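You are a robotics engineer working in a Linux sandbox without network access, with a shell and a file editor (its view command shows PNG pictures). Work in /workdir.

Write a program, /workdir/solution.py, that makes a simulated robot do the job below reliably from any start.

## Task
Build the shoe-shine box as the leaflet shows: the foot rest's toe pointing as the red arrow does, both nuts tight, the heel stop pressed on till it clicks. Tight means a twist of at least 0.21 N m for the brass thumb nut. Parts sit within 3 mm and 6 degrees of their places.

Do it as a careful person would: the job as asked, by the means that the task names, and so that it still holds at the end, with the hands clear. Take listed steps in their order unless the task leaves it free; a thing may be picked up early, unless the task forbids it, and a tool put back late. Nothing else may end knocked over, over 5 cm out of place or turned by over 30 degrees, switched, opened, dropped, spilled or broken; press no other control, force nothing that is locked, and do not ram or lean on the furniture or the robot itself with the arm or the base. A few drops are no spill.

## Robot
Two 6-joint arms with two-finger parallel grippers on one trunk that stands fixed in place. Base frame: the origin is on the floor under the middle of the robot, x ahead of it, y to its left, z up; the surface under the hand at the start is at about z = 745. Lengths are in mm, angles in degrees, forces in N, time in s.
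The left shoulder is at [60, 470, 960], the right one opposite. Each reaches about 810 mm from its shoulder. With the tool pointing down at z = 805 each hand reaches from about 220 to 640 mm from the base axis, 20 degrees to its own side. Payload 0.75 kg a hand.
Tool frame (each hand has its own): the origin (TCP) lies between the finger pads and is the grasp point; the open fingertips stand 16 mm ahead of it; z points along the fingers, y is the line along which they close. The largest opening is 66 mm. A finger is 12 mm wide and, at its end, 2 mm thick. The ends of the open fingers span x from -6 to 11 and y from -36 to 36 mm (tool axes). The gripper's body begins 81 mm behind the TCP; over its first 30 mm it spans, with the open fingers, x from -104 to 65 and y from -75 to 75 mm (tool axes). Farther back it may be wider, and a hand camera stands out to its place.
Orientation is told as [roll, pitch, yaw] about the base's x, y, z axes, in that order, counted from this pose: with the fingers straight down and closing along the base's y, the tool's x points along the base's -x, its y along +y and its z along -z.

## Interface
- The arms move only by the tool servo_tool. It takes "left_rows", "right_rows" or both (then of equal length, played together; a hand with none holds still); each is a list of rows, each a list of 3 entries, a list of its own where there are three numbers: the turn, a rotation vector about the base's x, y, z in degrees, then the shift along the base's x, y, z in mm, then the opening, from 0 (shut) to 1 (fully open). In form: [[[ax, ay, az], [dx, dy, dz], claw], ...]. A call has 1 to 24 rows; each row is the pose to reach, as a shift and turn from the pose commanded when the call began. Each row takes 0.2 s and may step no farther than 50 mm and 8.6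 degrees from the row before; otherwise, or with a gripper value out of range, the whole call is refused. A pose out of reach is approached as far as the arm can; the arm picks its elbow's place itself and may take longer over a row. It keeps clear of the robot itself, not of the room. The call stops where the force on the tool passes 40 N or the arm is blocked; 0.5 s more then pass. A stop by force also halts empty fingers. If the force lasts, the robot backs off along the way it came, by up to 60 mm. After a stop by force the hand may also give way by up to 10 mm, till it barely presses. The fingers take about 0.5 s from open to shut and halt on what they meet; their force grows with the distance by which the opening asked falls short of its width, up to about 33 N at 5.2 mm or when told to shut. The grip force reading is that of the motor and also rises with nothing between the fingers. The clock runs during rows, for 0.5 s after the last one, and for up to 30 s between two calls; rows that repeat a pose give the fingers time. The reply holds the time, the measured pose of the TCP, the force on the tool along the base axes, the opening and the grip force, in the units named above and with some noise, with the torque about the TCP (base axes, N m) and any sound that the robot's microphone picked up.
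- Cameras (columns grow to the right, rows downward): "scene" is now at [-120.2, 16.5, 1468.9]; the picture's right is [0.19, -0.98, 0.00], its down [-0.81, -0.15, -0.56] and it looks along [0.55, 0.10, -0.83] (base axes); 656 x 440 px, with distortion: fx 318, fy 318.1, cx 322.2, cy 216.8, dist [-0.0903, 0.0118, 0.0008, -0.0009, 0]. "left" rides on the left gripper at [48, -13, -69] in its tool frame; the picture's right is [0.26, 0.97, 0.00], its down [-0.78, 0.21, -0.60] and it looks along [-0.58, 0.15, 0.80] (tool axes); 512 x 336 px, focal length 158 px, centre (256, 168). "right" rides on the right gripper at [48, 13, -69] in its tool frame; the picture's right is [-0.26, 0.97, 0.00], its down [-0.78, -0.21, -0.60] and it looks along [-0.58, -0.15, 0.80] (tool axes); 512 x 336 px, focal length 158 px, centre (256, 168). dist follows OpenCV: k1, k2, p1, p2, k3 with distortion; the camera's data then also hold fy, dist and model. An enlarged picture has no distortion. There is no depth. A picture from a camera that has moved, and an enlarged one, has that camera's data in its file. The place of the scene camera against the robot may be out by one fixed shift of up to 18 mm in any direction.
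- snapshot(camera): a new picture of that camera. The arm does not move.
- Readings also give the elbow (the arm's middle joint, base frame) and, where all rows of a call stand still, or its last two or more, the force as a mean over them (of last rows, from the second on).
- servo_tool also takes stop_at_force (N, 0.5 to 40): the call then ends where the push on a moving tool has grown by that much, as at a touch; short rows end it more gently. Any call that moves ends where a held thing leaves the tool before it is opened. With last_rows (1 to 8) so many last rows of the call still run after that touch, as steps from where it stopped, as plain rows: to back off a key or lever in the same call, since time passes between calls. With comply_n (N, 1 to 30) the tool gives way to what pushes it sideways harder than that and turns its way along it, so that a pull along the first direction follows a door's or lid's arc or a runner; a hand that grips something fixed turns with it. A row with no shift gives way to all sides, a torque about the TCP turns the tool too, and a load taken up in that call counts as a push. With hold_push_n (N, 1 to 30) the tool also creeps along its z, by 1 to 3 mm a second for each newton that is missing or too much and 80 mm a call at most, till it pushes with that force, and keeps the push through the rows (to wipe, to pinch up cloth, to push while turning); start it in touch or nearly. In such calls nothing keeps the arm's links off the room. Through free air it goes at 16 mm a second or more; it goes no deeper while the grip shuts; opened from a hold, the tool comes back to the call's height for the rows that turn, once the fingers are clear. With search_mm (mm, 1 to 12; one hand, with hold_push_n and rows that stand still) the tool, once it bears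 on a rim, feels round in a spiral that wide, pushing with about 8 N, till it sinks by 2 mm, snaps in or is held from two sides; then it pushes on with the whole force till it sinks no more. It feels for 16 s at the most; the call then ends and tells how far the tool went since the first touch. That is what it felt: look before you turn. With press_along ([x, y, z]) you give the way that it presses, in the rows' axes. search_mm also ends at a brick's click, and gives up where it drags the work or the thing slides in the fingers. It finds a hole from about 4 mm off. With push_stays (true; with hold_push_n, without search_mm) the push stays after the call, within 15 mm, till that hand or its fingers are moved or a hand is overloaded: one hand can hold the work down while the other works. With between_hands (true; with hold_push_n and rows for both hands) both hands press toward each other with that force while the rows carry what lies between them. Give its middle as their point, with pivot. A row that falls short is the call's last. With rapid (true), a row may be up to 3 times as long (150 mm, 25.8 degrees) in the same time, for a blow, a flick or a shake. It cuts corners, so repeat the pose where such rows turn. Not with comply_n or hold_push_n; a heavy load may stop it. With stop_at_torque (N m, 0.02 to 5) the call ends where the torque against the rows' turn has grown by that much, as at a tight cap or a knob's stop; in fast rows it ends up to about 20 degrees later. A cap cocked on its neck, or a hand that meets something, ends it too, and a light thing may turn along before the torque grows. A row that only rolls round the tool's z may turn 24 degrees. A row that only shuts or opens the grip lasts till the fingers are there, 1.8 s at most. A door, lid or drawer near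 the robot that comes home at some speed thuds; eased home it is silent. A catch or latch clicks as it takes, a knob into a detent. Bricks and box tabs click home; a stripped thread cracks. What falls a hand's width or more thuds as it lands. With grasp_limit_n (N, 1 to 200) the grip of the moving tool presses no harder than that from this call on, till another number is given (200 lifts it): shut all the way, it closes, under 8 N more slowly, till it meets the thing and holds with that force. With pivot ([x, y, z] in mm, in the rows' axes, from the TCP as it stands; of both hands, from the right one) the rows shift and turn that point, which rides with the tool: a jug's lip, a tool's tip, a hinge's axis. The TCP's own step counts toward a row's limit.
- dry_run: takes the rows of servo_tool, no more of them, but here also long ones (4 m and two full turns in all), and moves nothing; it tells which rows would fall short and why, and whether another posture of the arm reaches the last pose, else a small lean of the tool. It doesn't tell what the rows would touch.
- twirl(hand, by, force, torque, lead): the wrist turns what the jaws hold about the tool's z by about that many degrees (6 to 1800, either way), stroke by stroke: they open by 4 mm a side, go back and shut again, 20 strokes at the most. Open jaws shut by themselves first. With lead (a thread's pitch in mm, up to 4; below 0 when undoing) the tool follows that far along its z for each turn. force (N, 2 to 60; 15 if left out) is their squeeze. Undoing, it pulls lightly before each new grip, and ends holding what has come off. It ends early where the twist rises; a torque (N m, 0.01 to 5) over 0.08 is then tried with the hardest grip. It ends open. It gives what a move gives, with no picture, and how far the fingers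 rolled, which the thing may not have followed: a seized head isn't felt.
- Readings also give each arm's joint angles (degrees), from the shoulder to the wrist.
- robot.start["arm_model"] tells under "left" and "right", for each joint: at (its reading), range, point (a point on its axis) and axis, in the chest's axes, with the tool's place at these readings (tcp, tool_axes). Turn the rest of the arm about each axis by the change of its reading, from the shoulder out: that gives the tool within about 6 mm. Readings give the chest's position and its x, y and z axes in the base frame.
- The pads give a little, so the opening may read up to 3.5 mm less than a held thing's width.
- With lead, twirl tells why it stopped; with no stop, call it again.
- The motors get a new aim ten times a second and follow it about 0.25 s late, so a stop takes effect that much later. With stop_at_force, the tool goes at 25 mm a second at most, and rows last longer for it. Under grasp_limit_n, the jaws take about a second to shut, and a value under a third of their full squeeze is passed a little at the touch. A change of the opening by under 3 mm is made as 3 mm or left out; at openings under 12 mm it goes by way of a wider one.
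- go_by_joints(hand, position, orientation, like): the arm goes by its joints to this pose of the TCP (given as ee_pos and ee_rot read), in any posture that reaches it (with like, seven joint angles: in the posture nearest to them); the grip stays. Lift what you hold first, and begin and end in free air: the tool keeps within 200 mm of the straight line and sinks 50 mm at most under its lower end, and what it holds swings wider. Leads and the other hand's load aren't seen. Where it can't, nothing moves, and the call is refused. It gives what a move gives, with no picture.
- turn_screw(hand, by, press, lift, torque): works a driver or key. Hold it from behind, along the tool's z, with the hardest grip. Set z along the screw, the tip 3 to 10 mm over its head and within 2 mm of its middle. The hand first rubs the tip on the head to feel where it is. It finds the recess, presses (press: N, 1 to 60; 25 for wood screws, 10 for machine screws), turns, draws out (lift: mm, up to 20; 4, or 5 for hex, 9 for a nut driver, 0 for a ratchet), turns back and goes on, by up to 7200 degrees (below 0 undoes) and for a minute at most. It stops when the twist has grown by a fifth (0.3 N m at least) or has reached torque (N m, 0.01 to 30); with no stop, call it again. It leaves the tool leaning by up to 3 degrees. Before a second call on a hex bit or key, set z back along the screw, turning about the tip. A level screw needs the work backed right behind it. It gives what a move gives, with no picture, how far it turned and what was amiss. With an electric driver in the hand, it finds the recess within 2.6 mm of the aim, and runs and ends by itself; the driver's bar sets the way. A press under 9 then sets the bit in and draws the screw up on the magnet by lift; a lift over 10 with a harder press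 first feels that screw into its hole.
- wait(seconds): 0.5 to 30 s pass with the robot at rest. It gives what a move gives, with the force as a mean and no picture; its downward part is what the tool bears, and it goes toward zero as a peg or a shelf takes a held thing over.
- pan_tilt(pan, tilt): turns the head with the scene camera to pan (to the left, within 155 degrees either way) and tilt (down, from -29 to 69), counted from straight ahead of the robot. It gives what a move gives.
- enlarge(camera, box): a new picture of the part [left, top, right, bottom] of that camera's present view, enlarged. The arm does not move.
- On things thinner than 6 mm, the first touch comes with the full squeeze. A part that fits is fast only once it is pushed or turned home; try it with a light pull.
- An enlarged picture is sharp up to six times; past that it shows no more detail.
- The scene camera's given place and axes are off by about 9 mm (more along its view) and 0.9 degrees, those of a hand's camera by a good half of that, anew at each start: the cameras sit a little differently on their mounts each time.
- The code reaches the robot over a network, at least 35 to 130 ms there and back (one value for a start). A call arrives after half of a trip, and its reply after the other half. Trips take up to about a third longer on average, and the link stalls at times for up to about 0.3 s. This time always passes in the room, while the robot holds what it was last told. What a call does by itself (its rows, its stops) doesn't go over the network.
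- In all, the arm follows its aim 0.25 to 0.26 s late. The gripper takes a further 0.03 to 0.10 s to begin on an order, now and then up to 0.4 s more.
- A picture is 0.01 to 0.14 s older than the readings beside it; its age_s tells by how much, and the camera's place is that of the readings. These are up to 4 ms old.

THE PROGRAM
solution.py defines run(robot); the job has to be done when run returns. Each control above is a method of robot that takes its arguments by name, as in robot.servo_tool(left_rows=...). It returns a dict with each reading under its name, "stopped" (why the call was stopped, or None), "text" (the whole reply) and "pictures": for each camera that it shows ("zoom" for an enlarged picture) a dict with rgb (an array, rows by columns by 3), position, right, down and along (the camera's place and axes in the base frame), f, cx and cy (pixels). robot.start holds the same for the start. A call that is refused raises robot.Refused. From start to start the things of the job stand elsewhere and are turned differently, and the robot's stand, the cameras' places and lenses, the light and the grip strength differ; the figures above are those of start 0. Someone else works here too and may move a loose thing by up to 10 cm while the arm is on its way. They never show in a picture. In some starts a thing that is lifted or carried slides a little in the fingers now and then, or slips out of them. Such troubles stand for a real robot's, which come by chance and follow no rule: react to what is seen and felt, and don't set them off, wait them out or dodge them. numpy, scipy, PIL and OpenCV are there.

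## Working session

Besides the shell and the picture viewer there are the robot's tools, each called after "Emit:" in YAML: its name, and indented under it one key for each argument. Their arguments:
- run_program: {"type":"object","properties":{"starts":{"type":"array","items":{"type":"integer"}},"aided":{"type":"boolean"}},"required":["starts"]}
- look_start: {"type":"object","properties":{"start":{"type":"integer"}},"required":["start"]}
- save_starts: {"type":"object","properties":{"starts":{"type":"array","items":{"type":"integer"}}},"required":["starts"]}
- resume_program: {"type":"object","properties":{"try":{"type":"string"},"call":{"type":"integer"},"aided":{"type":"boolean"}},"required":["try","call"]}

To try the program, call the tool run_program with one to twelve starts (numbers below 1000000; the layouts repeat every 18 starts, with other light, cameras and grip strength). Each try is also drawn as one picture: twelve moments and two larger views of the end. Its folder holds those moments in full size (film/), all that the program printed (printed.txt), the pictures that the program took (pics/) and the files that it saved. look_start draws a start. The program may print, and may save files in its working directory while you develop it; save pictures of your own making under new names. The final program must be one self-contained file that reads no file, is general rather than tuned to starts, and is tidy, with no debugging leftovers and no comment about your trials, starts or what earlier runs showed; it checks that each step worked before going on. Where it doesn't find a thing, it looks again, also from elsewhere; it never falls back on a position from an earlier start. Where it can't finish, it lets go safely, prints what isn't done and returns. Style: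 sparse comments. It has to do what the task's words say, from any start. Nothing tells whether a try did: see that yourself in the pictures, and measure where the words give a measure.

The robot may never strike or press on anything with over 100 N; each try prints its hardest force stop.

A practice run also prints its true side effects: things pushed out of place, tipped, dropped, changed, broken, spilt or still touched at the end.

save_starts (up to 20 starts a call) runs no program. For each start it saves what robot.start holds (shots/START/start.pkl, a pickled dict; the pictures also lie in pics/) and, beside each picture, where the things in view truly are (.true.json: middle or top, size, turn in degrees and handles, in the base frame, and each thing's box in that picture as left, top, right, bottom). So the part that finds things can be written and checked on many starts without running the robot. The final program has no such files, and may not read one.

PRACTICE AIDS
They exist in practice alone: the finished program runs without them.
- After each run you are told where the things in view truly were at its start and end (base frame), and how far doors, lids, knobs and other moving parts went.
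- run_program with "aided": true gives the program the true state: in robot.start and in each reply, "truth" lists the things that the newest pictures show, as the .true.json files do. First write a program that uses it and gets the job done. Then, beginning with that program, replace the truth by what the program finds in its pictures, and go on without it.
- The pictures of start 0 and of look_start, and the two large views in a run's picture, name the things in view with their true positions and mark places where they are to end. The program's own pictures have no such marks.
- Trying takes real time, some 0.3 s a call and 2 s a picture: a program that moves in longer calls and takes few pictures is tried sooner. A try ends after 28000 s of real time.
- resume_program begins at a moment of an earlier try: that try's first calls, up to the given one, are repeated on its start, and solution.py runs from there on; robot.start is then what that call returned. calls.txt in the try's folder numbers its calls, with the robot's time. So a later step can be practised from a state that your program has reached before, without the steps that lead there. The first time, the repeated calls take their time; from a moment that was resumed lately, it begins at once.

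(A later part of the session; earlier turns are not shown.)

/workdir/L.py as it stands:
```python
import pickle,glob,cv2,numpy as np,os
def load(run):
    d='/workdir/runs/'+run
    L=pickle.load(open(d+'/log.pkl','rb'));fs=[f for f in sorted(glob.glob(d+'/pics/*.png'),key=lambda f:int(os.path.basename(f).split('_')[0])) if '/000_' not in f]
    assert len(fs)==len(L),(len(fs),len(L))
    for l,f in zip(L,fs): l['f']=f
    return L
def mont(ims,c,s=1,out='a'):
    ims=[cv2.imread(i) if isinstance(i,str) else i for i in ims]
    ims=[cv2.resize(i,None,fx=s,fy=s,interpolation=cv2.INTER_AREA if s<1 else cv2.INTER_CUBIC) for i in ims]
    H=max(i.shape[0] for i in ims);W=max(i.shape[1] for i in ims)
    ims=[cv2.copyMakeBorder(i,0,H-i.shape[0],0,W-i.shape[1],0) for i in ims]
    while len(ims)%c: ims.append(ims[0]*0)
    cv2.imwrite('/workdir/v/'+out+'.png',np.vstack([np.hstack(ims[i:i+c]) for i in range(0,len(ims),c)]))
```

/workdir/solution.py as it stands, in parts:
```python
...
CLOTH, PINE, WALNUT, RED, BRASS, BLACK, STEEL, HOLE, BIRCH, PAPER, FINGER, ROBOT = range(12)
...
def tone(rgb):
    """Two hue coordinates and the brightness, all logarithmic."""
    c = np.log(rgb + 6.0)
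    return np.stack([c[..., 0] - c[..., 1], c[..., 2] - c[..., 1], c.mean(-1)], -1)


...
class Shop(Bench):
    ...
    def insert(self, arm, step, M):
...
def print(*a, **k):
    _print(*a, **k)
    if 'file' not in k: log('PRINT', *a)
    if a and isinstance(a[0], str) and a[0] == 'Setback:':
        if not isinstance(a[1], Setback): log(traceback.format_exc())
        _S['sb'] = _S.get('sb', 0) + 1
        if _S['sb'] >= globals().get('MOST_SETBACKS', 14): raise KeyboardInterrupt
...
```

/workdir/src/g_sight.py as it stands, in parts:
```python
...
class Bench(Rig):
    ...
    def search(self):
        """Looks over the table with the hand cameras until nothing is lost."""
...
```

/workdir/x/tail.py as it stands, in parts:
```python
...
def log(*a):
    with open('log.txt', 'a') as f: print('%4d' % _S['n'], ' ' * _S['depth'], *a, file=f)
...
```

```bash
cd /workdir; cat x/world.py; cat t18.py; cat x/mock.py; ls runs/006_start3 runs/006_start3/pics | tr '\n' ' '
```

```text
def world(s):
    v,T=scene(s);v.cloth=cloth_hue(v);S=Survey(v);out=[]
    for k,F in T:
        if k in('divider','side wall','end wall'): continue
        t=Frame(F.world,kind=k);out.append(t)
        if k=='rack': out+=[Frame(flat(x,0,6,np.pi/2),t,kind=kk) for x,kk in RACK_SLOTS]
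    out+=[Frame(F.world,kind=k) for k,F in handviews(s)[1] if k in('nut','heel stop') and not any(t.kind==k and norm(t.world[:3,3]-F.world[:3,3])<10 for t in out)]
    lf=Frame(S.leaflet(),kind='leaflet');fit([(v,lf)],{lf:loose(lf,12,1.5)},[],30,(6,));out.append(lf)
    L={1:(35,-75),3:(-30,90),7:(-20,90),12:(-75,-74),14:(-110,-76),16:(-92,90)}
    for t in truth(s):
        if t['tilt']>20:
            best=None
            for a in range(0,360,10):
                for tl in (t['tilt'],180-t['tilt']):
                    R=rot_z(a*DEG)@rot_y(tl*DEG);p=Frame(pose(np.array(t['centre'])-R@[0,0,55],R),kind='post')
                    sc=np.sqrt(Edges(v,p,out,4).share(2.5)*colour_share(v,p,out)[0])
                    if best is None or sc>best[0]: best=sc,p
            judge(best[1],out+[best[1]],[v],6);out.append(best[1])
    P=[Frame(EYE,kind=k) for k in('nut','heel stop') for i in range(KIT[k]-sum(t.kind==k for t in out))];out+=P
    if P: print(s,locate(P,out,[S]))
    return [(t.kind,t.world) for t in out if t.parent is None],S.table
exec(open('x/dv2.py').read())
def survey(s):
    L=[l for l in load(RUNS[s]) if l['tag']=='tile'];cam=Frame(camof(L[0]));v=View(mosaic([picof(l) for l in L]),cam);v.cloth=cloth_hue(v)
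    t0=time.time();S=Survey(v);floor=Frame(np.eye(4),kind='floor')
    floor.local=next(S.poses(floor,[],1))
    es,_=fit([(v,floor)],{cam:spread((9,9,14),.7),floor:loose(floor,6,4)},[],25,(8,5,4))
    floor.local=floor.local@HALF_TURNS[arrow_end(floor,[v])]
    S=Survey(v);lf=Frame(S.leaflet(),kind='leaflet');fit([(v,lf)],{lf:loose(lf,12,1.5)},[],30,(6,))
    rack=Frame(np.eye(4),kind='rack');T=[floor,lf,rack]+[Frame(flat(x,0,6,np.pi/2),rack,kind=kk) for x,kk in RACK_SLOTS]
    lost=locate([rack],T,[S])
    fit([(v,t) for t in T],{cam:spread(3,.3),**{t:loose(t,2,1) for t in T[:3]}},T,None,(6,4));S=Survey(v,S.table)
    P=[Frame(np.eye(4),kind=k) for k,n in list(KIT.items())[5:] for i in range(n)];T+=P
    lost+=locate(P,T,[S]);dt=time.time()-t0
    return v,T,[0 if t in lost else 1 if t.parent or t is lf else judge(t,T,[v]) for t in T],dt
ims=[]
for s in map(int,sys.argv[1:]):
    v,T,sc,dt=survey(s);tr=[(kindof(t['name']),np.array(t['centre'])) for t in truth(s)]
    f=[t for t in truthposes(s) if t[0]=='floor'][0][1];G=f@inv(T[0].world)
    out=[]
    for t,c in zip(T,sc):
        d=[norm(apply(G@t.world,t.model.centre)-p) for k,p in tr if k==t.kind]
        if t.parent is None and t.kind!='leaflet': out.append('%s %.2f'%(t.kind[:3],c)+(' !%d'%min(d) if d and min(d)>8 else ''))
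    print(s,'%.0fs'%dt,*out)
    ims.append(draw(v,[Edges(v,t,T,4) for t in T])[:, 150:1650])
mont(ims,1 if len(ims)<3 else 2,1 if len(ims)<3 else .63,'b')
"""mock.py layout [slip:N:height] [move:N] : kinematic stand-in, only to smoke-test the program's logic"""
import sys,os,pickle,time,shutil;sys.path.insert(0,'/workdir')
import solution as S
from solution import *
print=S._print if hasattr(S,'_print') else print
W=pickle.load(open('/workdir/x/worlds.pkl','rb'))
def rgb_of(m,n):
    h0,h1,b=TONE_MEAN[m]+[-.25,-.1,0];b+=.45*(abs(n[2])-.7)+.16*n[0]+.09*n[1];g=b-(h0+h1)/3;return np.clip(np.exp([g+h0,g,g+h1])-6,0,255)
def render(C,f,cx,cy,w,h,solids):
    im=np.zeros((h*2,w*2,3),'u1');im[:]=(60,55,50);Z=np.zeros((h*2,w*2),'f4');f,cx,cy=2*f,2*cx-.5,2*cy-.5;Ci=inv(C)
    for model,M in solids:
        P=Ci@M;c=apply(P,model.centre)
        if c[2]+model.radius<5 or model.radius<400 and c[2]>model.radius and (abs(f*c[0]/c[2]+cx-w)-w>2*f*model.radius/(c[2]-model.radius)): continue
        if not hasattr(model,'polys'):
            model.polys=[]
            for pl,k in zip(model.planes,model.owner):
                p=model.solids[k];p=p[abs(p@pl[:3]+pl[3])<.03]
                if len(p)>2: d=p-p.mean(0);u=unit(d[0]);model.polys.append((p[np.argsort(np.arctan2(d@np.cross(pl[:3],u),d@u))],pl[:3],model.material[k]))
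        for p,n,m in model.polys:
            p=apply(P,p);nc=P[:3,:3]@n;d=nc@p[0]
            if d>=0 or p[:,2].max()<8: continue
            if p[:,2].min()<8:
                o=[]
                for a,b in zip(p,np.roll(p,-1,0)):
                    if a[2]>=8:o.append(a)
                    if (a[2]-8)*(b[2]-8)<0:o.append(a+(b-a)*(8-a[2])/(b[2]-a[2]))
                p=np.array(o)
            uv=f*p[:,:2]/p[:,2:]+[cx,cy];lo=np.maximum(np.floor(uv.min(0)),0).astype(int);hi=np.minimum(np.ceil(uv.max(0))+1,[2*w,2*h]).astype(int)
            if (hi<=lo).any(): continue
            k=np.zeros((hi-lo)[::-1],'u1');cv2.fillPoly(k,[np.clip((uv-lo)*16,-2**27,2**27).round().astype('i4')],1,8,4)
            z=((nc[0]*(np.arange(lo[0],hi[0])-cx)/f/d).astype('f4')[None]+((nc[1]*(np.arange(lo[1],hi[1])-cy)/f+nc[2])/d).astype('f4')[:,None])
            R=np.s_[lo[1]:hi[1],lo[0]:hi[0]];k=(k>0)&(z>Z[R]);Z[R][k]=z[k];im[R][k]=rgb_of(RED if m==STEEL and len(p)==3 else m,M[:3,:3]@n)
    return cv2.resize(im,(w,h),interpolation=cv2.INTER_AREA)
class Mock:
    class Refused(Exception): pass
    def __init__(s,k,opts):
        s.T=[Frame(M,kind=kk) for kk,M in W[k][0]];s.rack,s.floor=[[t for t in s.T if t.kind==kk][0] for kk in('rack','floor')];s.T+=[Frame(flat(x,0,6,np.pi/2),s.rack,kind=kk) for x,kk in RACK_SLOTS]
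        s.table=Model(slab(W[k][1],700,745,CLOTH),step=50);s.arms={n:Arm(n) for n in('left','right')};s.t=0;s.opts=opts;s.picks=0;s.steps=[x for g in leaflet_steps() for x in g];s.n=0
        for a in s.arms.values(): a.reading=a.ik(pose((350,170*a.side,1030),DOWN));a.cmd=a.fk(a.reading);a.width=66;a.tool.local=a.cmd;a.rod=None
        s.head=pose((-120,0,1469),rot_y(48*DEG)@np.array([[0,0,1],[-1,0,0],[0,-1,0.]]));s.start=s.reply()
    def reply(s,stopped=None,**k):
        r=dict(time=s.t,stopped=stopped,text=k.pop('text',''),pictures=k)
        for n,a in s.arms.items():
            M=a.fk(a.reading);r.update({n+'_joint angles':np.insert(a.reading/DEG*([-1,1,1,-1,1,-1] if a.side>0 else 1),2,0),n+'_ee_pos':M[:3,3],n+'_ee_rot':Rotation.from_matrix(M[:3,:3]@DOWN).as_euler('xyz',degrees=True),n+'_grip_width':a.width,n+'_wrist_force':[0,0,0],n+'_wrist_torque':[0,0,getattr(a,'tw',0)]})
        return r
    def seat(s,t):
        for st in s.steps:
            if st.kind==t.kind:
                for M in st.poses:
                    d=untwist(inv(s.floor.world@M)@t.world)
                    if norm(d[:2])<5 and norm(d[3:5])<.2 and (abs(wrap(d[5],np.pi/2 if t.kind=='post' else 7))<.15 or t.kind in ROUND): return M@flat(0,0,0,round(d[5]/np.pi*2)*np.pi/2),d[2]
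    def drop(s,a):
        t=a.held;a.held=None;st=s.seat(t);t.attach(None)
        a.tw=0
        if st: t.parent,t.local=s.floor,raised(st[0],max(getattr(t,'h',6.5),0) if t.kind=='nut' else 2.4*(t.kind=='heel stop'));return
        if t.kind in WALLS:
            L=inv(s.rack.world)@t.world
            if abs(L[1,3])<30 and L[2,3]<60: t.parent,t.local=s.rack,flat(round(L[0,3]/47)*47,L[1,3],6,np.pi/2);return
            t.local=t.local@pose(R=rot_x(np.pi/2))
        if t.kind=='post' and t.world[2,3]>790: t.local=t.local@pose(R=rot_x(np.pi/2))
        c=apply(t.world,t.model.centre);t.local=rest_on(t.kind,levelled(t.world[:3,:3]),*c[:2],ground_at(*c[:2],s.T))
    def fingers(s,a,w):
        if w>a.width+.1:
            if a.held: s.drop(a)
            a.rod=None;a.width=w
        elif not a.held and a.rod is None and w<a.width-.1:
            M=a.tool.world;best=(w,None)
            for t in s.T:
                P=inv(t.world)@M
                for pad in([4,0,12],[1,0,8],[7,0,14]):
                    d=[t.model.cast(apply(P,np.array(pad)+[0,e*(a.width/2+1.5),0]),-e*P[None,:3,1])[0][0] for e in SIGNS]
                    if max(d)<a.width+3 and a.width+3-sum(d)-1>best[0]: best=(a.width+3-sum(d)-1,t)
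            a.width,t=best
            if t is s.floor: a.rod=inv(t.world)@M
            elif t: t.attach(a.tool);a.held=t;s.picks+=1;a.z0=t.world[2,3];a.rest=t.world
    def go(s,a,M):
        q=a.ik(M,True)
        if q is None: print('mock: out of reach');return
        q=q+a.sag(q);b=a.band(q);q0=a.reading[5];a.reading=np.clip(a.reading,q-b,q+b);a.tool.local=a.fk(a.reading);t=a.held
        if t:
            st=s.seat(t);low=st[1] if st else apply(t.world,t.model.corners)[:,2].min()-745
            if st and t.kind=='nut':
                t.h=getattr(t,'h',6.5)-max(a.reading[5]-q0,0)/2/np.pi;a.tw=max(-t.h,0)*360*.005;low-=max(t.h,0)
            if st and t.kind=='heel stop': low-=2.4
            if low<0: a.reading=a.ik(raised(a.tool.local,-low),True);a.tool.local=a.fk(a.reading)
    def servo_tool(s,left_rows=None,right_rows=None,**k):
        rows={n:r for n,r in(('left',left_rows),('right',right_rows)) if r};A={n:s.arms[n].cmd for n in rows};n_=len(next(iter(rows.values())));assert 0<n_<25 and all(len(r)==n_ for r in rows.values());s.t+=.5;text=''
        for i in range(n_):
            s.t+=.2
            for n,r in rows.items():
                a=s.arms[n];v,d,c=r[i];M=pose(A[n][:3,3]+d,rotmat(np.array(v)*DEG)@A[n][:3,:3]);assert norm(M[:3,3]-a.cmd[:3,3])<50 and (norm(rv:=rotvec(M[:3,:3]@a.cmd[:3,:3].T))<8.6*DEG or norm(rv)<24*DEG and norm(np.cross(rv,M[:3,2]))<.01) and 0<=c<=1
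                a.cmd=M;s.go(a,M);s.fingers(a,66*c)
                if getattr(a,'tw',0)>k.get('stop_at_torque',9): a.cmd=a.fk(a.reading-a.sag(a.reading));return s.reply('stopped in row 1: the torque grew by the amount asked')
                for t in s.T:
                    if t.kind=='heel stop' and t.parent is s.floor and a.width<3 and t.local[2,3]>181 and norm((p:=apply(inv(t.world)@a.tool.world,TIP))[:2])<12 and p[2]<8: t.local=raised(t.local,-2.4);text='heard: click'
                for o in list(s.opts):
                    if o[0]=='slip' and a.held and s.picks==int(o[1]) and a.held.world[2,3]-a.z0>float(o[2]):
                        s.opts.remove(o);print('mock: slip',a.held.kind);s.drop(a);a.width=0
                        for x in rows: b=s.arms[x];b.cmd=b.fk(b.reading-b.sag(b.reading))
                        return s.reply('stopped in row %d (%s hand): the held thing left the tool; the commanded pose is now the measured one'%(i,n))
                    if o[0]=='move' and not a.held and s.picks==int(o[1]) and a.width>15:
                        for t in s.T:
                            if t.parent is None and t.kind not in('rack','leaflet') and o in s.opts and (t.kind=='floor')==(len(o)>4) and norm(t.world[:3,3]-M[:3,3])<(250 if len(o)>4 else 150): s.opts.remove(o);t.local=flat(float(o[2]),float(o[3]))@t.local;print('mock: moved',t.kind)
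            L,R=s.arms.values()
            if L.rod is not None and R.rod is not None:
                p=[apply(a.tool.world,PAD) for a in(L,R)];q=[apply(a.rod,PAD) for a in(L,R)];yaw=np.arctan2(*(p[0]-p[1])[1::-1])-np.arctan2(*(q[0]-q[1])[1::-1]);c=(p[0]+p[1])/2-rot_z(yaw)@(q[0]+q[1])/2;s.floor.local=flat(*c[:2],745,yaw)
        return s.reply(text=text)
    def go_by_joints(s,hand,position,orientation,like):
        a=s.arms[hand];a.cmd=pose(position,Rotation.from_euler('xyz',orientation,degrees=True).as_matrix()@DOWN);s.go(a,a.cmd);return s.reply()
    def twirl(s,hand,by,force=15,torque=None,lead=0):
        a=s.arms[hand];s.fingers(a,0);s.go(a,raised(a.cmd,-12));s.fingers(a,a.width+8);a.cmd=a.tool.world;return s.reply(text=os.environ.get('TWIRL','twirl'))
    def wait(s,seconds): return s.reply()
    def pan_tilt(s,pan,tilt): return s.reply()
    def snapshot(s,camera): C=s.head;return s.reply(scene=dict(rgb=np.zeros((440,656,3),'u1'),position=C[:3,3],right=C[:3,0],down=C[:3,1],along=C[:3,2],f=318,cx=328,cy=220,dist=[0]*5))
    def enlarge(s,camera,box):
        C,f,w,h=(s.head,318,656,440) if camera=='scene' else (s.arms[camera].tool.world@s.arms[camera].mount,157.8,512,336)
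        assert 0<=box[0]<box[2]<=w and 0<=box[1]<box[3]<=h
        z=min(w/(box[2]-box[0]),h/(box[3]-box[1]));cx,cy=(w/2-box[0])*z,(h/2-box[1])*z
        solids=[(s.table,EYE),(BASE_PLATE.model,EYE)]+[(t.model,t.world) for t in s.T]+[x for n,a in s.arms.items() for x in a.shape(a.reading,a.width)[:1 if n==camera else 4]]
        return s.reply(zoom=dict(rgb=render(C,f*z,cx,cy,w,h,solids),f=f*z,cx=cx,cy=cy))
k=int(sys.argv[1]);d='/tmp/mock%d'%k+os.environ.get('TAG','');shutil.rmtree(d,True);os.makedirs(d);os.chdir(d);S.DUMP=False;m=Mock(k,[o.split(':') for o in sys.argv[2:]]);t0=time.time();S.run(m)
print('mock',k,'in box:',sum(t.parent is m.floor for t in m.T),'%.0fs'%(time.time()-t0))
runs/006_start3: calls.txt film film.png log.pkl pics printed.txt solution.py  runs/006_start3/pics: 000_left.json 000_left.png 000_right.json 000_right.png 000_scene.json 000_scene.png 009_scene.json 009_scene.png 010_zoom.json 010_zoom.png 011_zoom.json 011_zoom.png 012_zoom.json 012_zoom.png 013_zoom.json 013_zoom.png 014_zoom.json 014_zoom.png 015_zoom.json 015_zoom.png 019_zoom.json 019_zoom.png 021_zoom.json 021_zoom.png 023_zoom.json 023_zoom.png 024_left.json 024_left.png 027_zoom.json 027_zoom.png 029_zoom.json 029_zoom.png 033_zoom.json 033_zoom.png 036_zoom.json 036_zoom.png 038_zoom.json 038_zoom.png 042_zoom.json 042_zoom.png 045_zoom.json 045_zoom.png 049_zoom.json 049_zoom.png 051_zoom.json 051_zoom.png 055_zoom.json 055_zoom.png 060_zoom.json 060_zoom.png 062_zoom.json 062_zoom.png 066_zoom.json 066_zoom.png 069_zoom.json 069_zoom.png 074_zoom.json 074_zoom.png 077_zoom.json 077_zoom.png 079_zoom.json 079_zoom.png 080_right.json 080_right.png 084_zoom.json 084_zoom.png 086_zoom.json 086_zoom.png 089_zoom.json 089_zoom.png 091_zoom.json 091_zoom.png 095_zoom.json 095_zoom.png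 098_zoom.json 098_zoom.png 100_zoom.json 100_zoom.png 104_zoom.json 104_zoom.png 108_zoom.json 108_zoom.png 112_zoom.json 112_zoom.png 115_zoom.json 115_zoom.png 118_zoom.json 118_zoom.png 
```

Emit:
save_starts:
  starts: [1000,1001,1002,1003,1004,1005,1006,1007,1008,1009,1010,1011,1012,1013,1014,1015,1016,1017,1018,1019]

```text
shots/1000: start.pkl, pics/000_scene.true.json, pics/000_right.true.json, pics/000_left.true.json
shots/1001: start.pkl, pics/000_scene.true.json, pics/000_right.true.json, pics/000_left.true.json
shots/1002: start.pkl, pics/000_scene.true.json, pics/000_right.true.json, pics/000_left.true.json
shots/1003: start.pkl, pics/000_scene.true.json, pics/000_right.true.json, pics/000_left.true.json
shots/1004: start.pkl, pics/000_scene.true.json, pics/000_right.true.json, pics/000_left.true.json
shots/1005: start.pkl, pics/000_scene.true.json, pics/000_right.true.json, pics/000_left.true.json
shots/1006: start.pkl, pics/000_scene.true.json, pics/000_right.true.json, pics/000_left.true.json
shots/1007: start.pkl, pics/000_scene.true.json, pics/000_right.true.json, pics/000_left.true.json
shots/1008: start.pkl, pics/000_scene.true.json, pics/000_right.true.json, pics/000_left.true.json
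shots/1009: start.pkl, pics/000_scene.true.json, pics/000_right.true.json, pics/000_left.true.json
shots/1010: start.pkl, pics/000_scene.true.json, pics/000_right.true.json, pics/000_left.true.json
shots/1011: start.pkl, pics/000_scene.true.json, pics/000_right.true.json, pics/000_left.true.json
shots/1012: start.pkl, pics/000_scene.true.json, pics/000_right.true.json, pics/000_left.true.json
shots/1013: start.pkl, pics/000_scene.true.json, pics/000_right.true.json, pics/000_left.true.json
shots/1014: start.pkl, pics/000_scene.true.json, pics/000_right.true.json, pics/000_left.true.json
shots/1015: start.pkl, pics/000_scene.true.json, pics/000_right.true.json, pics/000_left.true.json
shots/1016: start.pkl, pics/000_scene.true.json, pics/000_right.true.json, pics/000_left.true.json
shots/1017: start.pkl, pics/000_scene.true.json, pics/000_right.true.json, pics/000_left.true.json
shots/1018: start.pkl, pics/000_scene.true.json, pics/000_right.true.json, pics/000_left.true.json
shots/1019: start.pkl, pics/000_scene.true.json, pics/000_right.true.json, pics/000_left.true.json
```

Emit:
save_starts:
  starts: [1020,1021,1022,1023,1024,1025,1026,1027,1028,1029,1030,1031,1032,1033,1034,1035,1036,1037,1038,1039]

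```text
shots/1020: start.pkl, pics/000_scene.true.json, pics/000_right.true.json, pics/000_left.true.json
shots/1021: start.pkl, pics/000_scene.true.json, pics/000_right.true.json, pics/000_left.true.json
shots/1022: start.pkl, pics/000_scene.true.json, pics/000_right.true.json, pics/000_left.true.json
shots/1023: start.pkl, pics/000_scene.true.json, pics/000_right.true.json, pics/000_left.true.json
shots/1024: start.pkl, pics/000_scene.true.json, pics/000_right.true.json, pics/000_left.true.json
shots/1025: start.pkl, pics/000_scene.true.json, pics/000_right.true.json, pics/000_left.true.json
shots/1026: start.pkl, pics/000_scene.true.json, pics/000_right.true.json, pics/000_left.true.json
shots/1027: start.pkl, pics/000_scene.true.json, pics/000_right.true.json, pics/000_left.true.json
shots/1028: start.pkl, pics/000_scene.true.json, pics/000_right.true.json, pics/000_left.true.json
shots/1029: start.pkl, pics/000_scene.true.json, pics/000_right.true.json, pics/000_left.true.json
shots/1030: start.pkl, pics/000_scene.true.json, pics/000_right.true.json, pics/000_left.true.json
shots/1031: start.pkl, pics/000_scene.true.json, pics/000_right.true.json, pics/000_left.true.json
shots/1032: start.pkl, pics/000_scene.true.json, pics/000_right.true.json, pics/000_left.true.json
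shots/1033: start.pkl, pics/000_scene.true.json, pics/000_right.true.json, pics/000_left.true.json
shots/1034: start.pkl, pics/000_scene.true.json, pics/000_right.true.json, pics/000_left.true.json
shots/1035: start.pkl, pics/000_scene.true.json, pics/000_right.true.json, pics/000_left.true.json
shots/1036: start.pkl, pics/000_scene.true.json, pics/000_right.true.json, pics/000_left.true.json
shots/1037: start.pkl, pics/000_scene.true.json, pics/000_right.true.json, pics/000_left.true.json
shots/1038: start.pkl, pics/000_scene.true.json, pics/000_right.true.json, pics/000_left.true.json
shots/1039: start.pkl, pics/000_scene.true.json, pics/000_right.true.json, pics/000_left.true.json
```

```bash
cd /workdir; export OMP_NUM_THREADS=1 OPENBLAS_NUM_THREADS=1; cat > /tmp/t.py <<'E'
import sys; sys.path.insert(0,'/workdir')
from solution import *
import glob,L
rows=[]
fs={int(f.split('/')[-3]):f for f in glob.glob('/workdir/shots/*/pics/000_scene.png')}
fs.update({s:'/workdir/runs/027_start%d/pics/000_scene.png'%s for s in (109,119,121,134)})
for s,f in fs.items():
    im=cv2.imread(f)[:,:,::-1].astype('f4'); t=tone(im[120:330,130:560]).reshape(-1,3); k=(t[:,0]<np.percentile(t[t[:,2]>4,0],10)+.08)&(t[:,2]>4)
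    rows.append((np.median(t[k,2]),s,np.median(t[k,0]),np.median(t[k,1]),(im[120:330,130:560].max(2)>250).mean(),f))
rows.sort()
for r in rows: print('%d:%.2f(%.2f,%.2f,%.2f)'%(r[1],r[0],*r[2:5]),end=' ')
L.mont([r[-1] for r in rows[:3]+rows[-6:]],3,.7)
E
cd /tmp; python3 /tmp/t.py
```

```text
1010:4.40(-0.17,-0.06,0.00) 1025:4.60(-0.14,-0.10,0.00) 1008:4.62(-0.09,-0.11,0.00) 1005:4.64(-0.15,-0.09,0.00) 11:4.64(-0.10,-0.13,0.00) 116:4.66(-0.19,-0.11,0.00) 16:4.67(-0.13,-0.14,0.00) 1036:4.68(-0.08,-0.17,0.00) 1029:4.70(-0.13,-0.11,0.00) 1019:4.72(-0.09,-0.11,0.00) 119:4.73(-0.09,-0.16,0.00) 1009:4.73(-0.08,-0.14,0.00) 80:4.73(-0.09,-0.14,0.00) 109:4.73(-0.09,-0.14,0.00) 1018:4.73(-0.11,-0.11,0.00) 24:4.74(-0.08,-0.13,0.00) 14:4.74(-0.10,-0.17,0.00) 1031:4.75(-0.03,-0.15,0.00) 12:4.75(-0.07,-0.13,0.00) 98:4.75(-0.15,-0.12,0.00) 1014:4.75(-0.12,-0.14,0.00) 0:4.76(-0.14,-0.14,0.00) 1035:4.76(-0.14,-0.08,0.00) 1015:4.78(-0.13,-0.08,0.00) 4:4.79(-0.09,-0.19,0.00) 1037:4.80(-0.14,-0.14,0.00) 5:4.80(-0.13,-0.13,0.00) 1011:4.81(-0.11,-0.15,0.00) 1006:4.81(-0.11,-0.08,0.00) 1016:4.81(-0.10,-0.10,0.00) 1002:4.82(-0.08,-0.19,0.00) 10:4.82(-0.14,-0.11,0.00) 1000:4.84(-0.18,-0.05,0.00) 42:4.84(-0.08,-0.19,0.00) 1027:4.84(-0.18,-0.09,0.00) 9:4.84(-0.09,-0.11,0.00) 1026:4.84(-0.12,-0.15,0.00) 1007:4.85(-0.07,-0.14,0.00) 26:4.86(-0.13,-0.08,0.00) 1022:4.86(-0.11,-0.16,0.00) 15:4.87(-0.13,-0.10,0.00) 62:4.87(-0.12,-0.12,0.00) 121:4.87(-0.11,-0.08,0.00) 6:4.88(-0.15,-0.12,0.00) 1020:4.88(-0.11,-0.13,0.00) 60:4.89(-0.14,-0.11,0.01) 1032:4.89(-0.04,-0.20,0.00) 1033:4.90(-0.17,-0.11,0.00) 1028:4.91(-0.07,-0.16,0.01) 44:4.91(-0.10,-0.11,0.00) 1013:4.92(-0.10,-0.19,0.00) 1024:4.92(-0.10,-0.12,0.00) 1004:4.93(-0.10,-0.08,0.00) 78:4.93(-0.10,-0.08,0.00) 1039:4.94(-0.05,-0.17,0.00) 1003:4.95(-0.06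,-0.18,0.00) 1001:4.97(-0.07,-0.15,0.00) 17:4.98(-0.14,-0.04,0.00) 2:4.98(-0.11,-0.10,0.01) 1034:5.00(-0.15,-0.07,0.00) 8:5.01(-0.14,-0.08,0.00) 1017:5.03(-0.13,-0.09,0.00) 1:5.05(-0.03,-0.16,0.00) 1021:5.06(-0.12,-0.10,0.00) 3:5.07(-0.05,-0.15,0.03) 1012:5.11(-0.08,-0.09,0.00) 1038:5.12(-0.09,-0.11,0.03) 7:5.12(-0.08,-0.11,0.05) 1023:5.12(-0.08,-0.17,0.04) 134:5.13(-0.11,-0.08,0.05) 1030:5.18(-0.10,-0.10,0.01) 13:5.28(-0.09,-0.13,0.06) 
```

View /workdir/v/a.png

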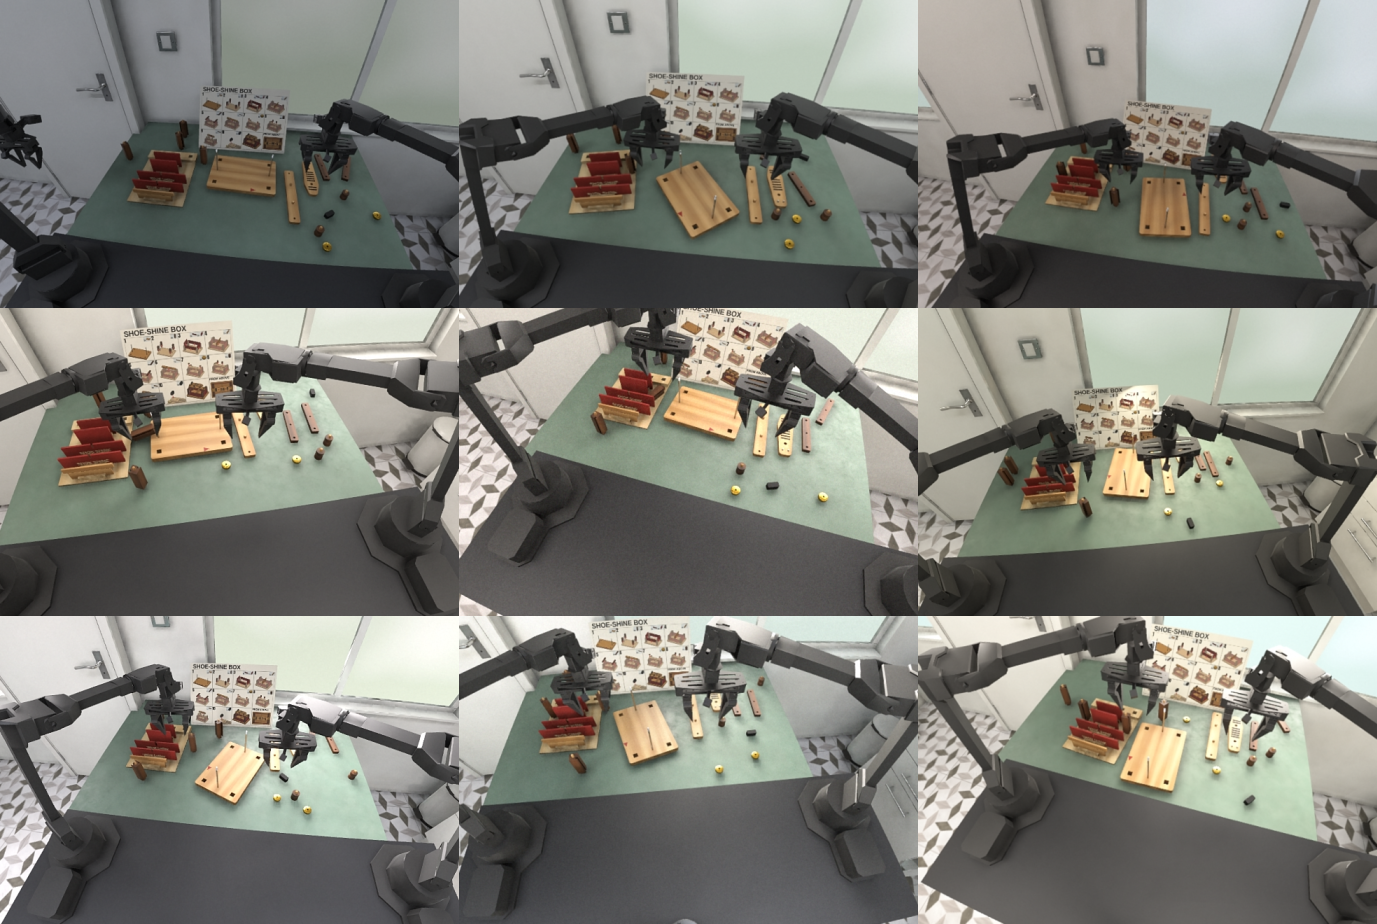

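```bash
cd /workdir; export OMP_NUM_THREADS=1 OPENBLAS_NUM_THREADS=1; cat > /tmp/t.py <<'E'
import sys; sys.path.insert(0,'/workdir')
from solution import *
import glob,pickle
P=[]
for f in glob.glob('/workdir/shots/*/start.pkl'):
    s=pickle.load(open(f,'rb')); P.append(np.r_[int(f.split('/')[-2]),s['left_ee_pos'],s['left_ee_rot'],s['right_ee_pos'],s['right_ee_rot'],s['left_joint angles'],s['right_joint angles']])
P=np.array(P); print(np.percentile(P[:,1:],[0,5,50,95,100],axis=0).round(0))
print(P[(abs(P[:,2])>300)|(abs(P[:,8])>300)].round(0))
D=np.vstack([np.load('/tmp/c1.npy'),np.load('/tmp/c2.npy')])
for s in np.unique(D[:,6]):
  for c in np.unique(D[D[:,6]==s][:,4]):
    X=D[(D[:,6]==s)&(D[:,4]==c)]; t=tone(X[:,1:4]); t[:,:2]-=X[:,4:6]
    b=np.median(t[X[:,0]==CLOTH,2]); out=[]
    for m in (PINE,WALNUT,RED):
        k=(X[:,0]==m); 
        if k.sum()>200: out.append(np.median(t[k],0)); 
    print(int(s),int(X[0,7]),'%.2f'%b,*out)
E
cd /tmp; python3 /tmp/t.py
```

```text
[[ 260.   81.  959.   -1.    1.   -0.  268. -221.  958.   -1.    1.    0.  -47.   -2.    0.   64.   -0.   79.  -47.   38.    6.    0.   49.   -0.   79.   38.]
 [ 277.  106.  969.   -1.    1.   -0.  270. -190.  959.   -1.    1.    0.  -41.    2.    0.   70.   -0.   80.  -41.   42.   10.    0.   54.    0.   80.   42.]
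 [ 333.  168. 1017.    1.    1.   -0.  330. -126. 1016.   -1.    1.    0.   47.   12.    0.   81.    0.   88.   47.   52.   16.    0.   74.    0.   90.   52.]
 [ 436.  714. 1080.    1.    1.    0.  384.  -64. 1069.   -1.    1.    0.   60.   21.    0.   92.    0.   97.   60.   61.   30.    0.   85.    0.   99.   60.]
 [ 453.  768. 1087.    1.    1.    0.  394.  -36. 1090.   -1.    1.    0.   61.   22.    0.  100.    0.   99.   60.   62.   36.    0.   92.    0.  103.   62.]]
[[   3.  442.  352. 1009.    0.    1.   -0.  345.  -68.  958.   -1.    1.    0.   17.    9.    0.   88.    0.   84.   17.   55.   29.    0.   67.    0.   85.   54.]
 [1009.  308.  735. 1060.   -1.    1.    0.  328. -131. 1026.   -1.    1.    0.  -47.    2.    0.   88.   -0.   92.  -47.   52.   15.    0.   76.    0.   90.   51.]
 [1037.  414.  768.  986.   -1.    1.    0.  320. -152. 1053.   -1.    1.    0.  -40.   22.    0.   73.    0.   86.  -40.   51.   11.    0.   78.    0.   93.   50.]
 [1031.  322.  721. 1053.   -1.    1.    0.  384. -161.  961.   -1.    1.    0.  -44.    2.    0.   89.    0.   90.  -44.   44.   20.    0.   82.    0.   79.   43.]
 [  24.  330.  713. 1038.   -1.    1.    0.  332. -120. 1051.   -1.    1.    0.  -42.    2.    0.   92.   -0.   88.  -42.   52.   18.    0.   68.    0.   96.   52.]
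 [1010.  326.  715.  990.   -1.    1.    0.  394. -208. 1000.   -1.    1.    0.  -43.    3.    0.  100.   -0.   79.  -42.   38.   14.    0.   83.    0.   84.   38.]
 [1011.  368.  311. 1048.    1.    1.   -0.  281.  -64. 1042.   -1.    1.    0.   27.   -2.    0.   94.   -0.   89.   27.   61.   22.    0.   63.    0.   96.   61.]]
0 0 4.59 [ 0.39 -0.28  4.68] [ 0.47 -0.23  3.68] [ 1.07 -0.06  3.69]
0 1 4.78 [ 0.39 -0.28  4.8 ] [ 0.46 -0.15  4.15] [ 1.1  -0.09  3.93]
0 0 4.76 [ 0.39 -0.29  4.84] [ 0.45 -0.15  4.11] [ 1.05 -0.05  4.  ]
4 1 4.70 [ 0.41 -0.29  4.73] [ 0.46 -0.14  4.19] [ 1.1  -0.15  3.79]
4 0 4.75 [ 0.39 -0.3   4.76] [ 0.44 -0.12  4.17] [ 1.06 -0.07  3.92]
4 0 4.69 [ 0.39 -0.28  4.72] [ 0.48 -0.22  3.85] [ 1.05 -0.07  3.77]
5 1 4.86 [ 0.39 -0.27  4.86] [ 0.45 -0.16  4.23] [ 1.09 -0.07  3.99]
5 0 4.78 [ 0.39 -0.29  4.84] [ 0.45 -0.16  4.05] [ 1.07 -0.03  4.04]
5 0 4.82 [ 0.37 -0.27  4.89] [ 0.44 -0.2   3.9 ] [ 1.05 -0.05  3.81]
8 1 4.89 [ 0.34 -0.27  5.02] [ 0.47 -0.24  3.84] [ 1.08 -0.1   3.92]
8 0 4.79 [ 0.35 -0.26  4.89] [ 0.37 -0.11  3.96]
8 0 4.83 [ 0.38 -0.3   4.92] [ 0.5  -0.25  4.09] [ 1.07 -0.06  4.05]
109 1 4.81 [ 0.4  -0.29  4.85] [ 0.47 -0.15  4.29] [ 1.08 -0.04  4.15]
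109 0 4.90 [ 0.37 -0.28  4.99] [ 0.45 -0.15  4.32] [1.05 0.01 4.35]
109 0 4.96 [ 0.37 -0.28  4.99] [ 0.45 -0.18  4.12] [ 1.04 -0.03  4.11]
119 1 4.64 [ 0.42 -0.29  4.66] [ 0.48 -0.14  4.14] [ 1.14 -0.1   3.83]
119 0 4.52 [ 0.4  -0.31  4.56] [ 0.46 -0.15  3.99] [ 1.09 -0.07  3.73]
119 0 4.67 [ 0.39 -0.29  4.65] [ 0.48 -0.21  3.79] [ 1.08 -0.04  3.73]
121 0 4.78 [ 0.39 -0.3   4.85] [ 0.45 -0.14  4.22] [ 1.05 -0.01  4.01]
121 1 4.82 [ 0.39 -0.29  4.9 ] [ 0.47 -0.17  4.19] [ 1.08 -0.07  4.02]
121 0 4.72 [ 0.38 -0.28  4.81] [ 0.5  -0.26  3.94] [ 1.06 -0.06  3.88]
134 0 5.11 [ 0.38 -0.29  5.08] [ 0.47 -0.17  4.63] [ 1.06 -0.03  4.4 ]
134 0 5.02 [ 0.36 -0.28  5.03] [ 0.48 -0.24  4.19] [ 1.06 -0.05  4.08]
134 1 5.18 [ 0.37 -0.27  5.14] [ 0.44 -0.15  4.54] [ 1.06 -0.03  4.4 ]
```

```bash
cd /workdir; cat runs/027_start134/pics/018_zoom.json; echo; cat runs/006_start3/pics/010_zoom.json; echo; for r in runs/0{06,07,16,17,18,20,27}_*; do echo -n "$r:$(ls $r/pics | grep -m2 '_scene.png' | tail -1) "; done; grep -n "def truth" -A8 x/dv.py x/dv2.py | head -50
```

```text
{"position": [-107.5, -0.1, 1482.0], "right": [-0.0011, -1.0, 0.0], "down": [-0.7426, 0.0008, -0.6697], "along": [0.6697, -0.0008, -0.7426], "f": 969.3, "cx": -167.2, "cy": 85.8, "age_s": 0.039}
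{"position": [-107.6, -0.1, 1482.0], "right": [-0.0012, -1.0, 0.0], "down": [-0.7434, 0.0009, -0.6689], "along": [0.6689, -0.0008, -0.7434], "f": 977.3, "cx": -168.2, "cy": 88.0, "age_s": 0.035}
runs/006_start0:010_scene.png runs/006_start1:010_scene.png runs/006_start10:010_scene.png runs/006_start11:010_scene.png runs/006_start2:010_scene.png runs/006_start3:009_scene.png runs/006_start4:010_scene.png runs/006_start5:010_scene.png runs/006_start6:010_scene.png runs/006_start7:010_scene.png runs/006_start8:010_scene.png runs/006_start9:010_scene.png runs/007_start12:009_scene.png runs/007_start13:010_scene.png runs/007_start14:010_scene.png runs/007_start15:010_scene.png runs/007_start16:009_scene.png runs/007_start17:010_scene.png runs/016_start0: runs/016_start14: runs/016_start2: runs/016_start4: runs/017_start0: runs/017_start14: runs/017_start2: runs/017_start4: runs/018_start0: runs/018_start14: runs/018_start4: runs/018_start5: runs/018_start8: runs/020_start0:018_scene.png runs/020_start4:017_scene.png runs/020_start5:018_scene.png runs/020_start8:017_scene.png runs/027_start109:017_scene.png runs/027_start119:017_scene.png runs/027_start121:018_scene.png runs/027_start134:017_scene.png x/dv.py:57:def truth(s): return json.load(open('/workdir/shots/%d/pics/000_scene.true.json'%s))['things']
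x/dv.py-58-def finger_block(w):
x/dv.py-59-    out=[]
x/dv.py-60-    for s in(-1,1):
x/dv.py-61-        tip=[(-1.5,-.6,17),(10.3,-.6,17),(-1.5,2,17),(10.3,2,17),(-17.5,3.5,-30),(19,4.2,-30),(-17.5,25,-30),(19,25,-30)]
x/dv.py-62-        base=tip[4:]+[(x,y,z) for x,z in((-28,-58),(27,-42),(27,-58)) for y in(6,28)]
x/dv.py-63-        out+=[((np.array(p)+[0,w/2,0])*[1,s,1],ROBOT) for p in(tip,base)]
x/dv.py-64-    return Model(*out,step=50)
x/dv.py-65-MOUNT=pickle.load(open('/workdir/x/mounts.pkl','rb'))
--
x/dv2.py:9:def truth(s): return json.load(open('/workdir/shots/%d/pics/000_scene.true.json'%s))['things']
x/dv2.py-10-def picof(l): return {**l['pic'],'rgb':cv2.imread(l['f'])[:,:,::-1]}
x/dv2.py-11-def camof(l):
x/dv2.py-12-    p=l['pic'];R=np.c_[p['right'],p['down'],p['along']];u,_,v=np.linalg.svd(R);return pose(p['position'],u@v)
x/dv2.py-13-def tcp(l,h): return pose(l['read'][h+'_ee_pos'],Rotation.from_euler('xyz',l['read'][h+'_ee_rot'],degrees=True).as_matrix()@DOWN)
x/dv2.py-14-def draw(v,es,s=1):
x/dv2.py-15-    o=cv2.resize((255*(np.clip(v.rgb[:,:,::-1],0,255)/255)**.75).astype('u1'),None,fx=s,fy=s,interpolation=cv2.INTER_CUBIC)
x/dv2.py-16-    for e in es:
x/dv2.py-17-        if e.view is v and e.count:
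--
x/dv2.py:30:def truthposes(s):
x/dv2.py-31-    out=[]
x/dv2.py-32-    for t in truth(s):
x/dv2.py-33-        k=kindof(t['name'])
x/dv2.py-34-        if t['tilt']>20: continue
x/dv2.py-35-        M=flat(*t['centre'][:2],t['foot_top_z'][0],t['yaw']*DEG)@flat(-2.5*(k=='foot rest'),0);out.append((k,M))
x/dv2.py-36-    d=[M for k,M in out if k=='divider'][0];w=[M for k,M in out if 'wall' in k];u=unit(np.mean([M[:3,3] for M in w],0)-d[:3,3])
x/dv2.py-37-    out.append(('rack',flat(*(d[:2,3]+94*u[:2]),745,np.arctan2(u[1],u[0]))));return out
x/dv2.py-38-def scene(s):ls: cannot access 'runs/016_start0/pics': No such file or directory
ls: cannot access 'runs/016_start14/pics': No such file or directory
ls: cannot access 'runs/016_start2/pics': No such file or directory
ls: cannot access 'runs/016_start4/pics': No such file or directory
ls: cannot access 'runs/017_start0/pics': No such file or directory
ls: cannot access 'runs/017_start14/pics': No such file or directory
ls: cannot access 'runs/017_start2/pics': No such file or directory
ls: cannot access 'runs/017_start4/pics': No such file or directory
ls: cannot access 'runs/018_start0/pics': No such file or directory
ls: cannot access 'runs/018_start14/pics': No such file or directory
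ls: cannot access 'runs/018_start4/pics': No such file or directory
ls: cannot access 'runs/018_start5/pics': No such file or directory
ls: cannot access 'runs/018_start8/pics': No such file or directory
```

```bash
cd /workdir; cat > /tmp/t.py <<'E'
import re,glob,numpy as np
for f in sorted(glob.glob('/workdir/runs/02[07]_*/log.txt')):
    v=[];ctx=''
    for l in open(f):
        if 'fit#' not in l:
            m=re.search(r'\d+ +(insert|carry|reach_to_touch|centre_on|verify|inspect|resurvey) ',l); ctx=m.group(1) if m else ctx; continue
        a,b=l.split('|')
        if 'T[' in b and 'floo[' in b and ctx not in('inspect',''):
            p=[(float(s),int(n)) for s,n in re.findall(r':(\d\.\d\d)/(\d+)',a)]
            if p: v.append((round(sum(s*n for s,n in p)/sum(n for s,n in p),2),ctx[:5],sum(n for s,n in p),l.split()[1]))
    v.sort(); print(f.split('/')[-2],len(v),v[:4],v[len(v)//2][0] if v else '')
E
python3 /tmp/t.py; sed -n 1196,1241p runs/027_start109/log.txt | cut -c1-250
```

```text
020_start0 105 [(0.4, 'carry', 1200, 'fit#281'), (0.43, 'inser', 2937, 'fit#487'), (0.44, 'carry', 1345, 'fit#282'), (0.44, 'verif', 3238, 'fit#490')] 0.57
020_start4 109 [(0.35, 'carry', 1199, 'fit#253'), (0.37, 'inser', 4420, 'fit#496'), (0.38, 'carry', 1199, 'fit#265'), (0.41, 'verif', 3287, 'fit#422')] 0.54
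020_start5 96 [(0.31, 'inser', 3419, 'fit#368'), (0.36, 'inser', 3097, 'fit#365'), (0.37, 'verif', 3182, 'fit#371'), (0.4, 'carry', 1044, 'fit#251')] 0.56
020_start8 38 [(0.52, 'verif', 3343, 'fit#200'), (0.53, 'inser', 2847, 'fit#197'), (0.54, 'verif', 2161, 'fit#161'), (0.55, 'inser', 1612, 'fit#158')] 0.69
027_start109 120 [(0.39, 'carry', 1147, 'fit#323'), (0.46, 'inser', 1816, 'fit#267'), (0.47, 'carry', 1666, 'fit#326'), (0.48, 'carry', 1042, 'fit#325')] 0.56
027_start119 120 [(0.41, 'carry', 1253, 'fit#303'), (0.42, 'inser', 4246, 'fit#282'), (0.43, 'verif', 4961, 'fit#285'), (0.44, 'carry', 1375, 'fit#304')] 0.54
027_start121 115 [(0.42, 'carry', 1006, 'fit#297'), (0.43, 'carry', 989, 'fit#295'), (0.44, 'inser', 4475, 'fit#273'), (0.45, 'verif', 5402, 'fit#276')] 0.54
027_start134 125 [(0.33, 'carry', 1157, 'fit#299'), (0.35, 'carry', 1364, 'fit#298'), (0.39, 'centr', 3008, 'fit#550'), (0.39, 'inser', 2611, 'fit#321')] 0.46
1044   reach_to_touch R . . 18 True t2061 c724
1046    fit#565 floo:0.22/67 divi:0.37/71 side:0.42/110 side:0.47/202 foot:0.80/268 rail:0.69/64 rail:0.67/36 post:0.18/67 post:0.32/47 heel:0.44/38 | T[-0.6 0.0 1.2 -0.1 0.4 -0.0] floo[-0.1 -0.0 0.0 -0.0 -0.0 0.0]
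1046  PRINT Setback: the box is not where it was
1046  recover t2069 c725
1046   resurvey t2069 c725
1046    park L t2069 c725
1046    park R t2069 c725
1053    fit#566 floo:0.73/86 divi:0.30/90 side:0.65/278 brid:0.41/267 foot:0.72/236 rail:0.75/152 rail:0.75/152 post:0.77/62 post:0.56/92 nut:0.57/114 nut:0.57/93 heel:0.84/75 | floo[-2.2 -2.2 1.7 -0.2 0.0 -0.0]
1053    fit#567 rack:0.64/265 | rack[1.2 -0.4 0.2 0.0 -0.0 -0.3]
1053    search t2075 c727
1053  CK
1053  press_heel heel stop t2075 c727
1053   reach_to_touch R . . 18 True t2075 c728
1055    fit#568 floo:0.39/65 divi:0.38/74 side:0.43/112 side:0.50/203 foot:0.81/280 rail:0.67/66 rail:0.69/32 post:0.18/68 post:0.37/40 heel:0.45/41 | T[-0.5 0.0 1.2 -0.0 0.4 -0.0] floo[0.1 -0.0 0.0 -0.0 -0.0 0.0]
1056      mv miss [ 0.7  -0.49  0.22] [-0.12 -0.16 -0.11] F [0.5 0.3 1.1] w 18.5
1057      mv miss [1.08 1.24 1.99] [ 0.21 -0.26  0.07] F [ 0.4 -0.7  3.5] w 18.2
1058     lean r 8 twist 0.04 F [ 1.8  1.2 12.5] [ 0.3 -0.4  1.1] w 18.5 (39.2 1.5 183.9 y-9.9 t25.4)
1058   reach_to_touch L . . 0 False t2089 c729
1061    fit#569 floo:0.70/56 divi:0.31/89 side:0.31/228 side:0.53/179 foot:0.80/193 rail:0.72/118 post:0.38/51 heel:0.60/78 | T[-0.3 -0.3 2.7 0.2 0.3 -0.0] floo[-0.3 -0.6 0.0 -0.0 0.0 -0.0]
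1062      mv miss [0.36 1.41 1.81] [ 0.02 -0.08  0.22] F [ 0.2 -0.9  1.2] w 0.0
1063      mv miss [ 0.51  0.41 -0.12] [-0.08 -0.    0.26] F [-0.7  2.   0.4] w 0.0
1064      mv miss [0.52 0.24 0.72] [-0.28 -0.11  0.4 ] F [ 2.3 -4.2  7.5] w 0.0
1065     lean l 3 twist 0.02 F [ 2.6 -4.4  9.8] [ 1.  -0.2 11.4] w 0.0 (-72.7 0.5 200.4 y-176.9 t10.1)
1066     lean l 6 twist 0.00 F [-0.7  2.5  7.1] [ 1.1  0.8 12.3] w 0.0 (-75.2 0.3 200.1 y-176.8 t9.7)
1067     lean l 9 twist -0.03 F [ 1.1 -2.5 11. ] [ 1.4  0.3 12.7] w 0.0 (-74.9 0.3 200.0 y-176.8 t9.8)
1068     lean l 12 twist -0.04 F [-0.2  0.4 13.5] [ 0.6  0.5 12.4] w 0.0 (-74.8 0.3 199.8 y-176.9 t9.7)
1069     lean l 15 twist -0.03 F [ 0.1 -0.6 16.4] [ 1.1  1.  11.9] w 0.0 (-74.3 0.5 199.6 y-176.9 t9.8)
1070   SOUND heard: snap
1070     lean l 18 twist -0.05 F [ 4.7 -5.8 21.8] [ 1.2 -0.3 11.9] w 0.0 (-73.4 0.4 198.8 y-176.9 t9.9)
1071     lean l 21 twist -0.02 F [ 1.7 -3.8 22.9] [ 0.5  1.5 12.1] w 0.0 (-73.4 0.3 198.7 y-176.9 t10.0)
1072     lean l 24 twist -0.08 F [-1.  -1.2 22. ] [ 1.4  1.3 12.5] w 0.0 (-73.5 0.2 198.7 y-176.9 t9.9)
1073     lean l 27 twist -0.08 F [ 0.9 -4.5 28.3] [ 2.7  0.9 11.4] w 0.0 (-73.6 0.3 198.6 y-176.9 t9.9)
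1074     lean l 30 twist -0.10 F [ 2.6 -8.7 34.2] [ 0.7  1.7 12.6] w 0.0 (-73.7 0.3 198.5 y-176.9 t9.9)
1075     lean l 0 twist -0.02 F [-0.1 -0.8 -1.8] [ 0.8 -0.4 12. ] w 0.0 (-73.8 0.2 199.8 y-176.8 t10.2)
1081   verify R heel stop(302.2 -34.1 928.0 y-92.1 t0.1) heel stop (-77.0 0.0 183.0 y0.0 t0.0) t2128 c731
1084    fit#570 floo:0.65/49 divi:0.50/103 side:0.47/88 side:0.60/117 brid:0.50/290 foot:0.39/314 rail:0.74/188 rail:0.64/137 post:0.14/55 post:0.32/60 post:0.53/207 pill:0.85/49 nut:0.38/189 | T[2.7 0.3 4.4 -0.0 -0.1 0.4]
1084    fit#571 floo:0.85/72 divi:0.25/67 brid:0.27/343 foot:0.75/316 rail:0.71/205 pill:0.73/49 nut:0.57/219 | T[4.5 -0.6 3.1 -0.1 -0.2 0.0]
1084    fit#572 floo:0.77/182 divi:0.38/227 side:0.41/212 side:0.55/348 brid:0.37/632 foot:0.65/882 rail:0.72/590 rail:0.65/136 post:0.34/217 post:0.35/61 post:0.42/84 post:0.48/207 pill:0.77/115 nut:0.50/409 heel:0.63/402 | T[-0.4 -0.3 2.1 -0.0 0.4 
1084      PLACED heel stop [0.2 -0.2 -1.8 -0.3 -1.7 -0.7] 0.63
1084    fit#573 heel:0.63/402 | heel[-0.0 0.0 -0.0 0.0 -0.0 -0.0]
1084    fit#574 heel:0.58/423 | heel[0.2 -0.2 -1.3 -0.0 -0.2 -0.0]
1084  PRINT Setback: the heel stop doesn't click
1084  park L t2128 c738
1086  park R t2143 c738
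1087  PRINT Not done: heel stop (1)
1087  END t2148 c738
```

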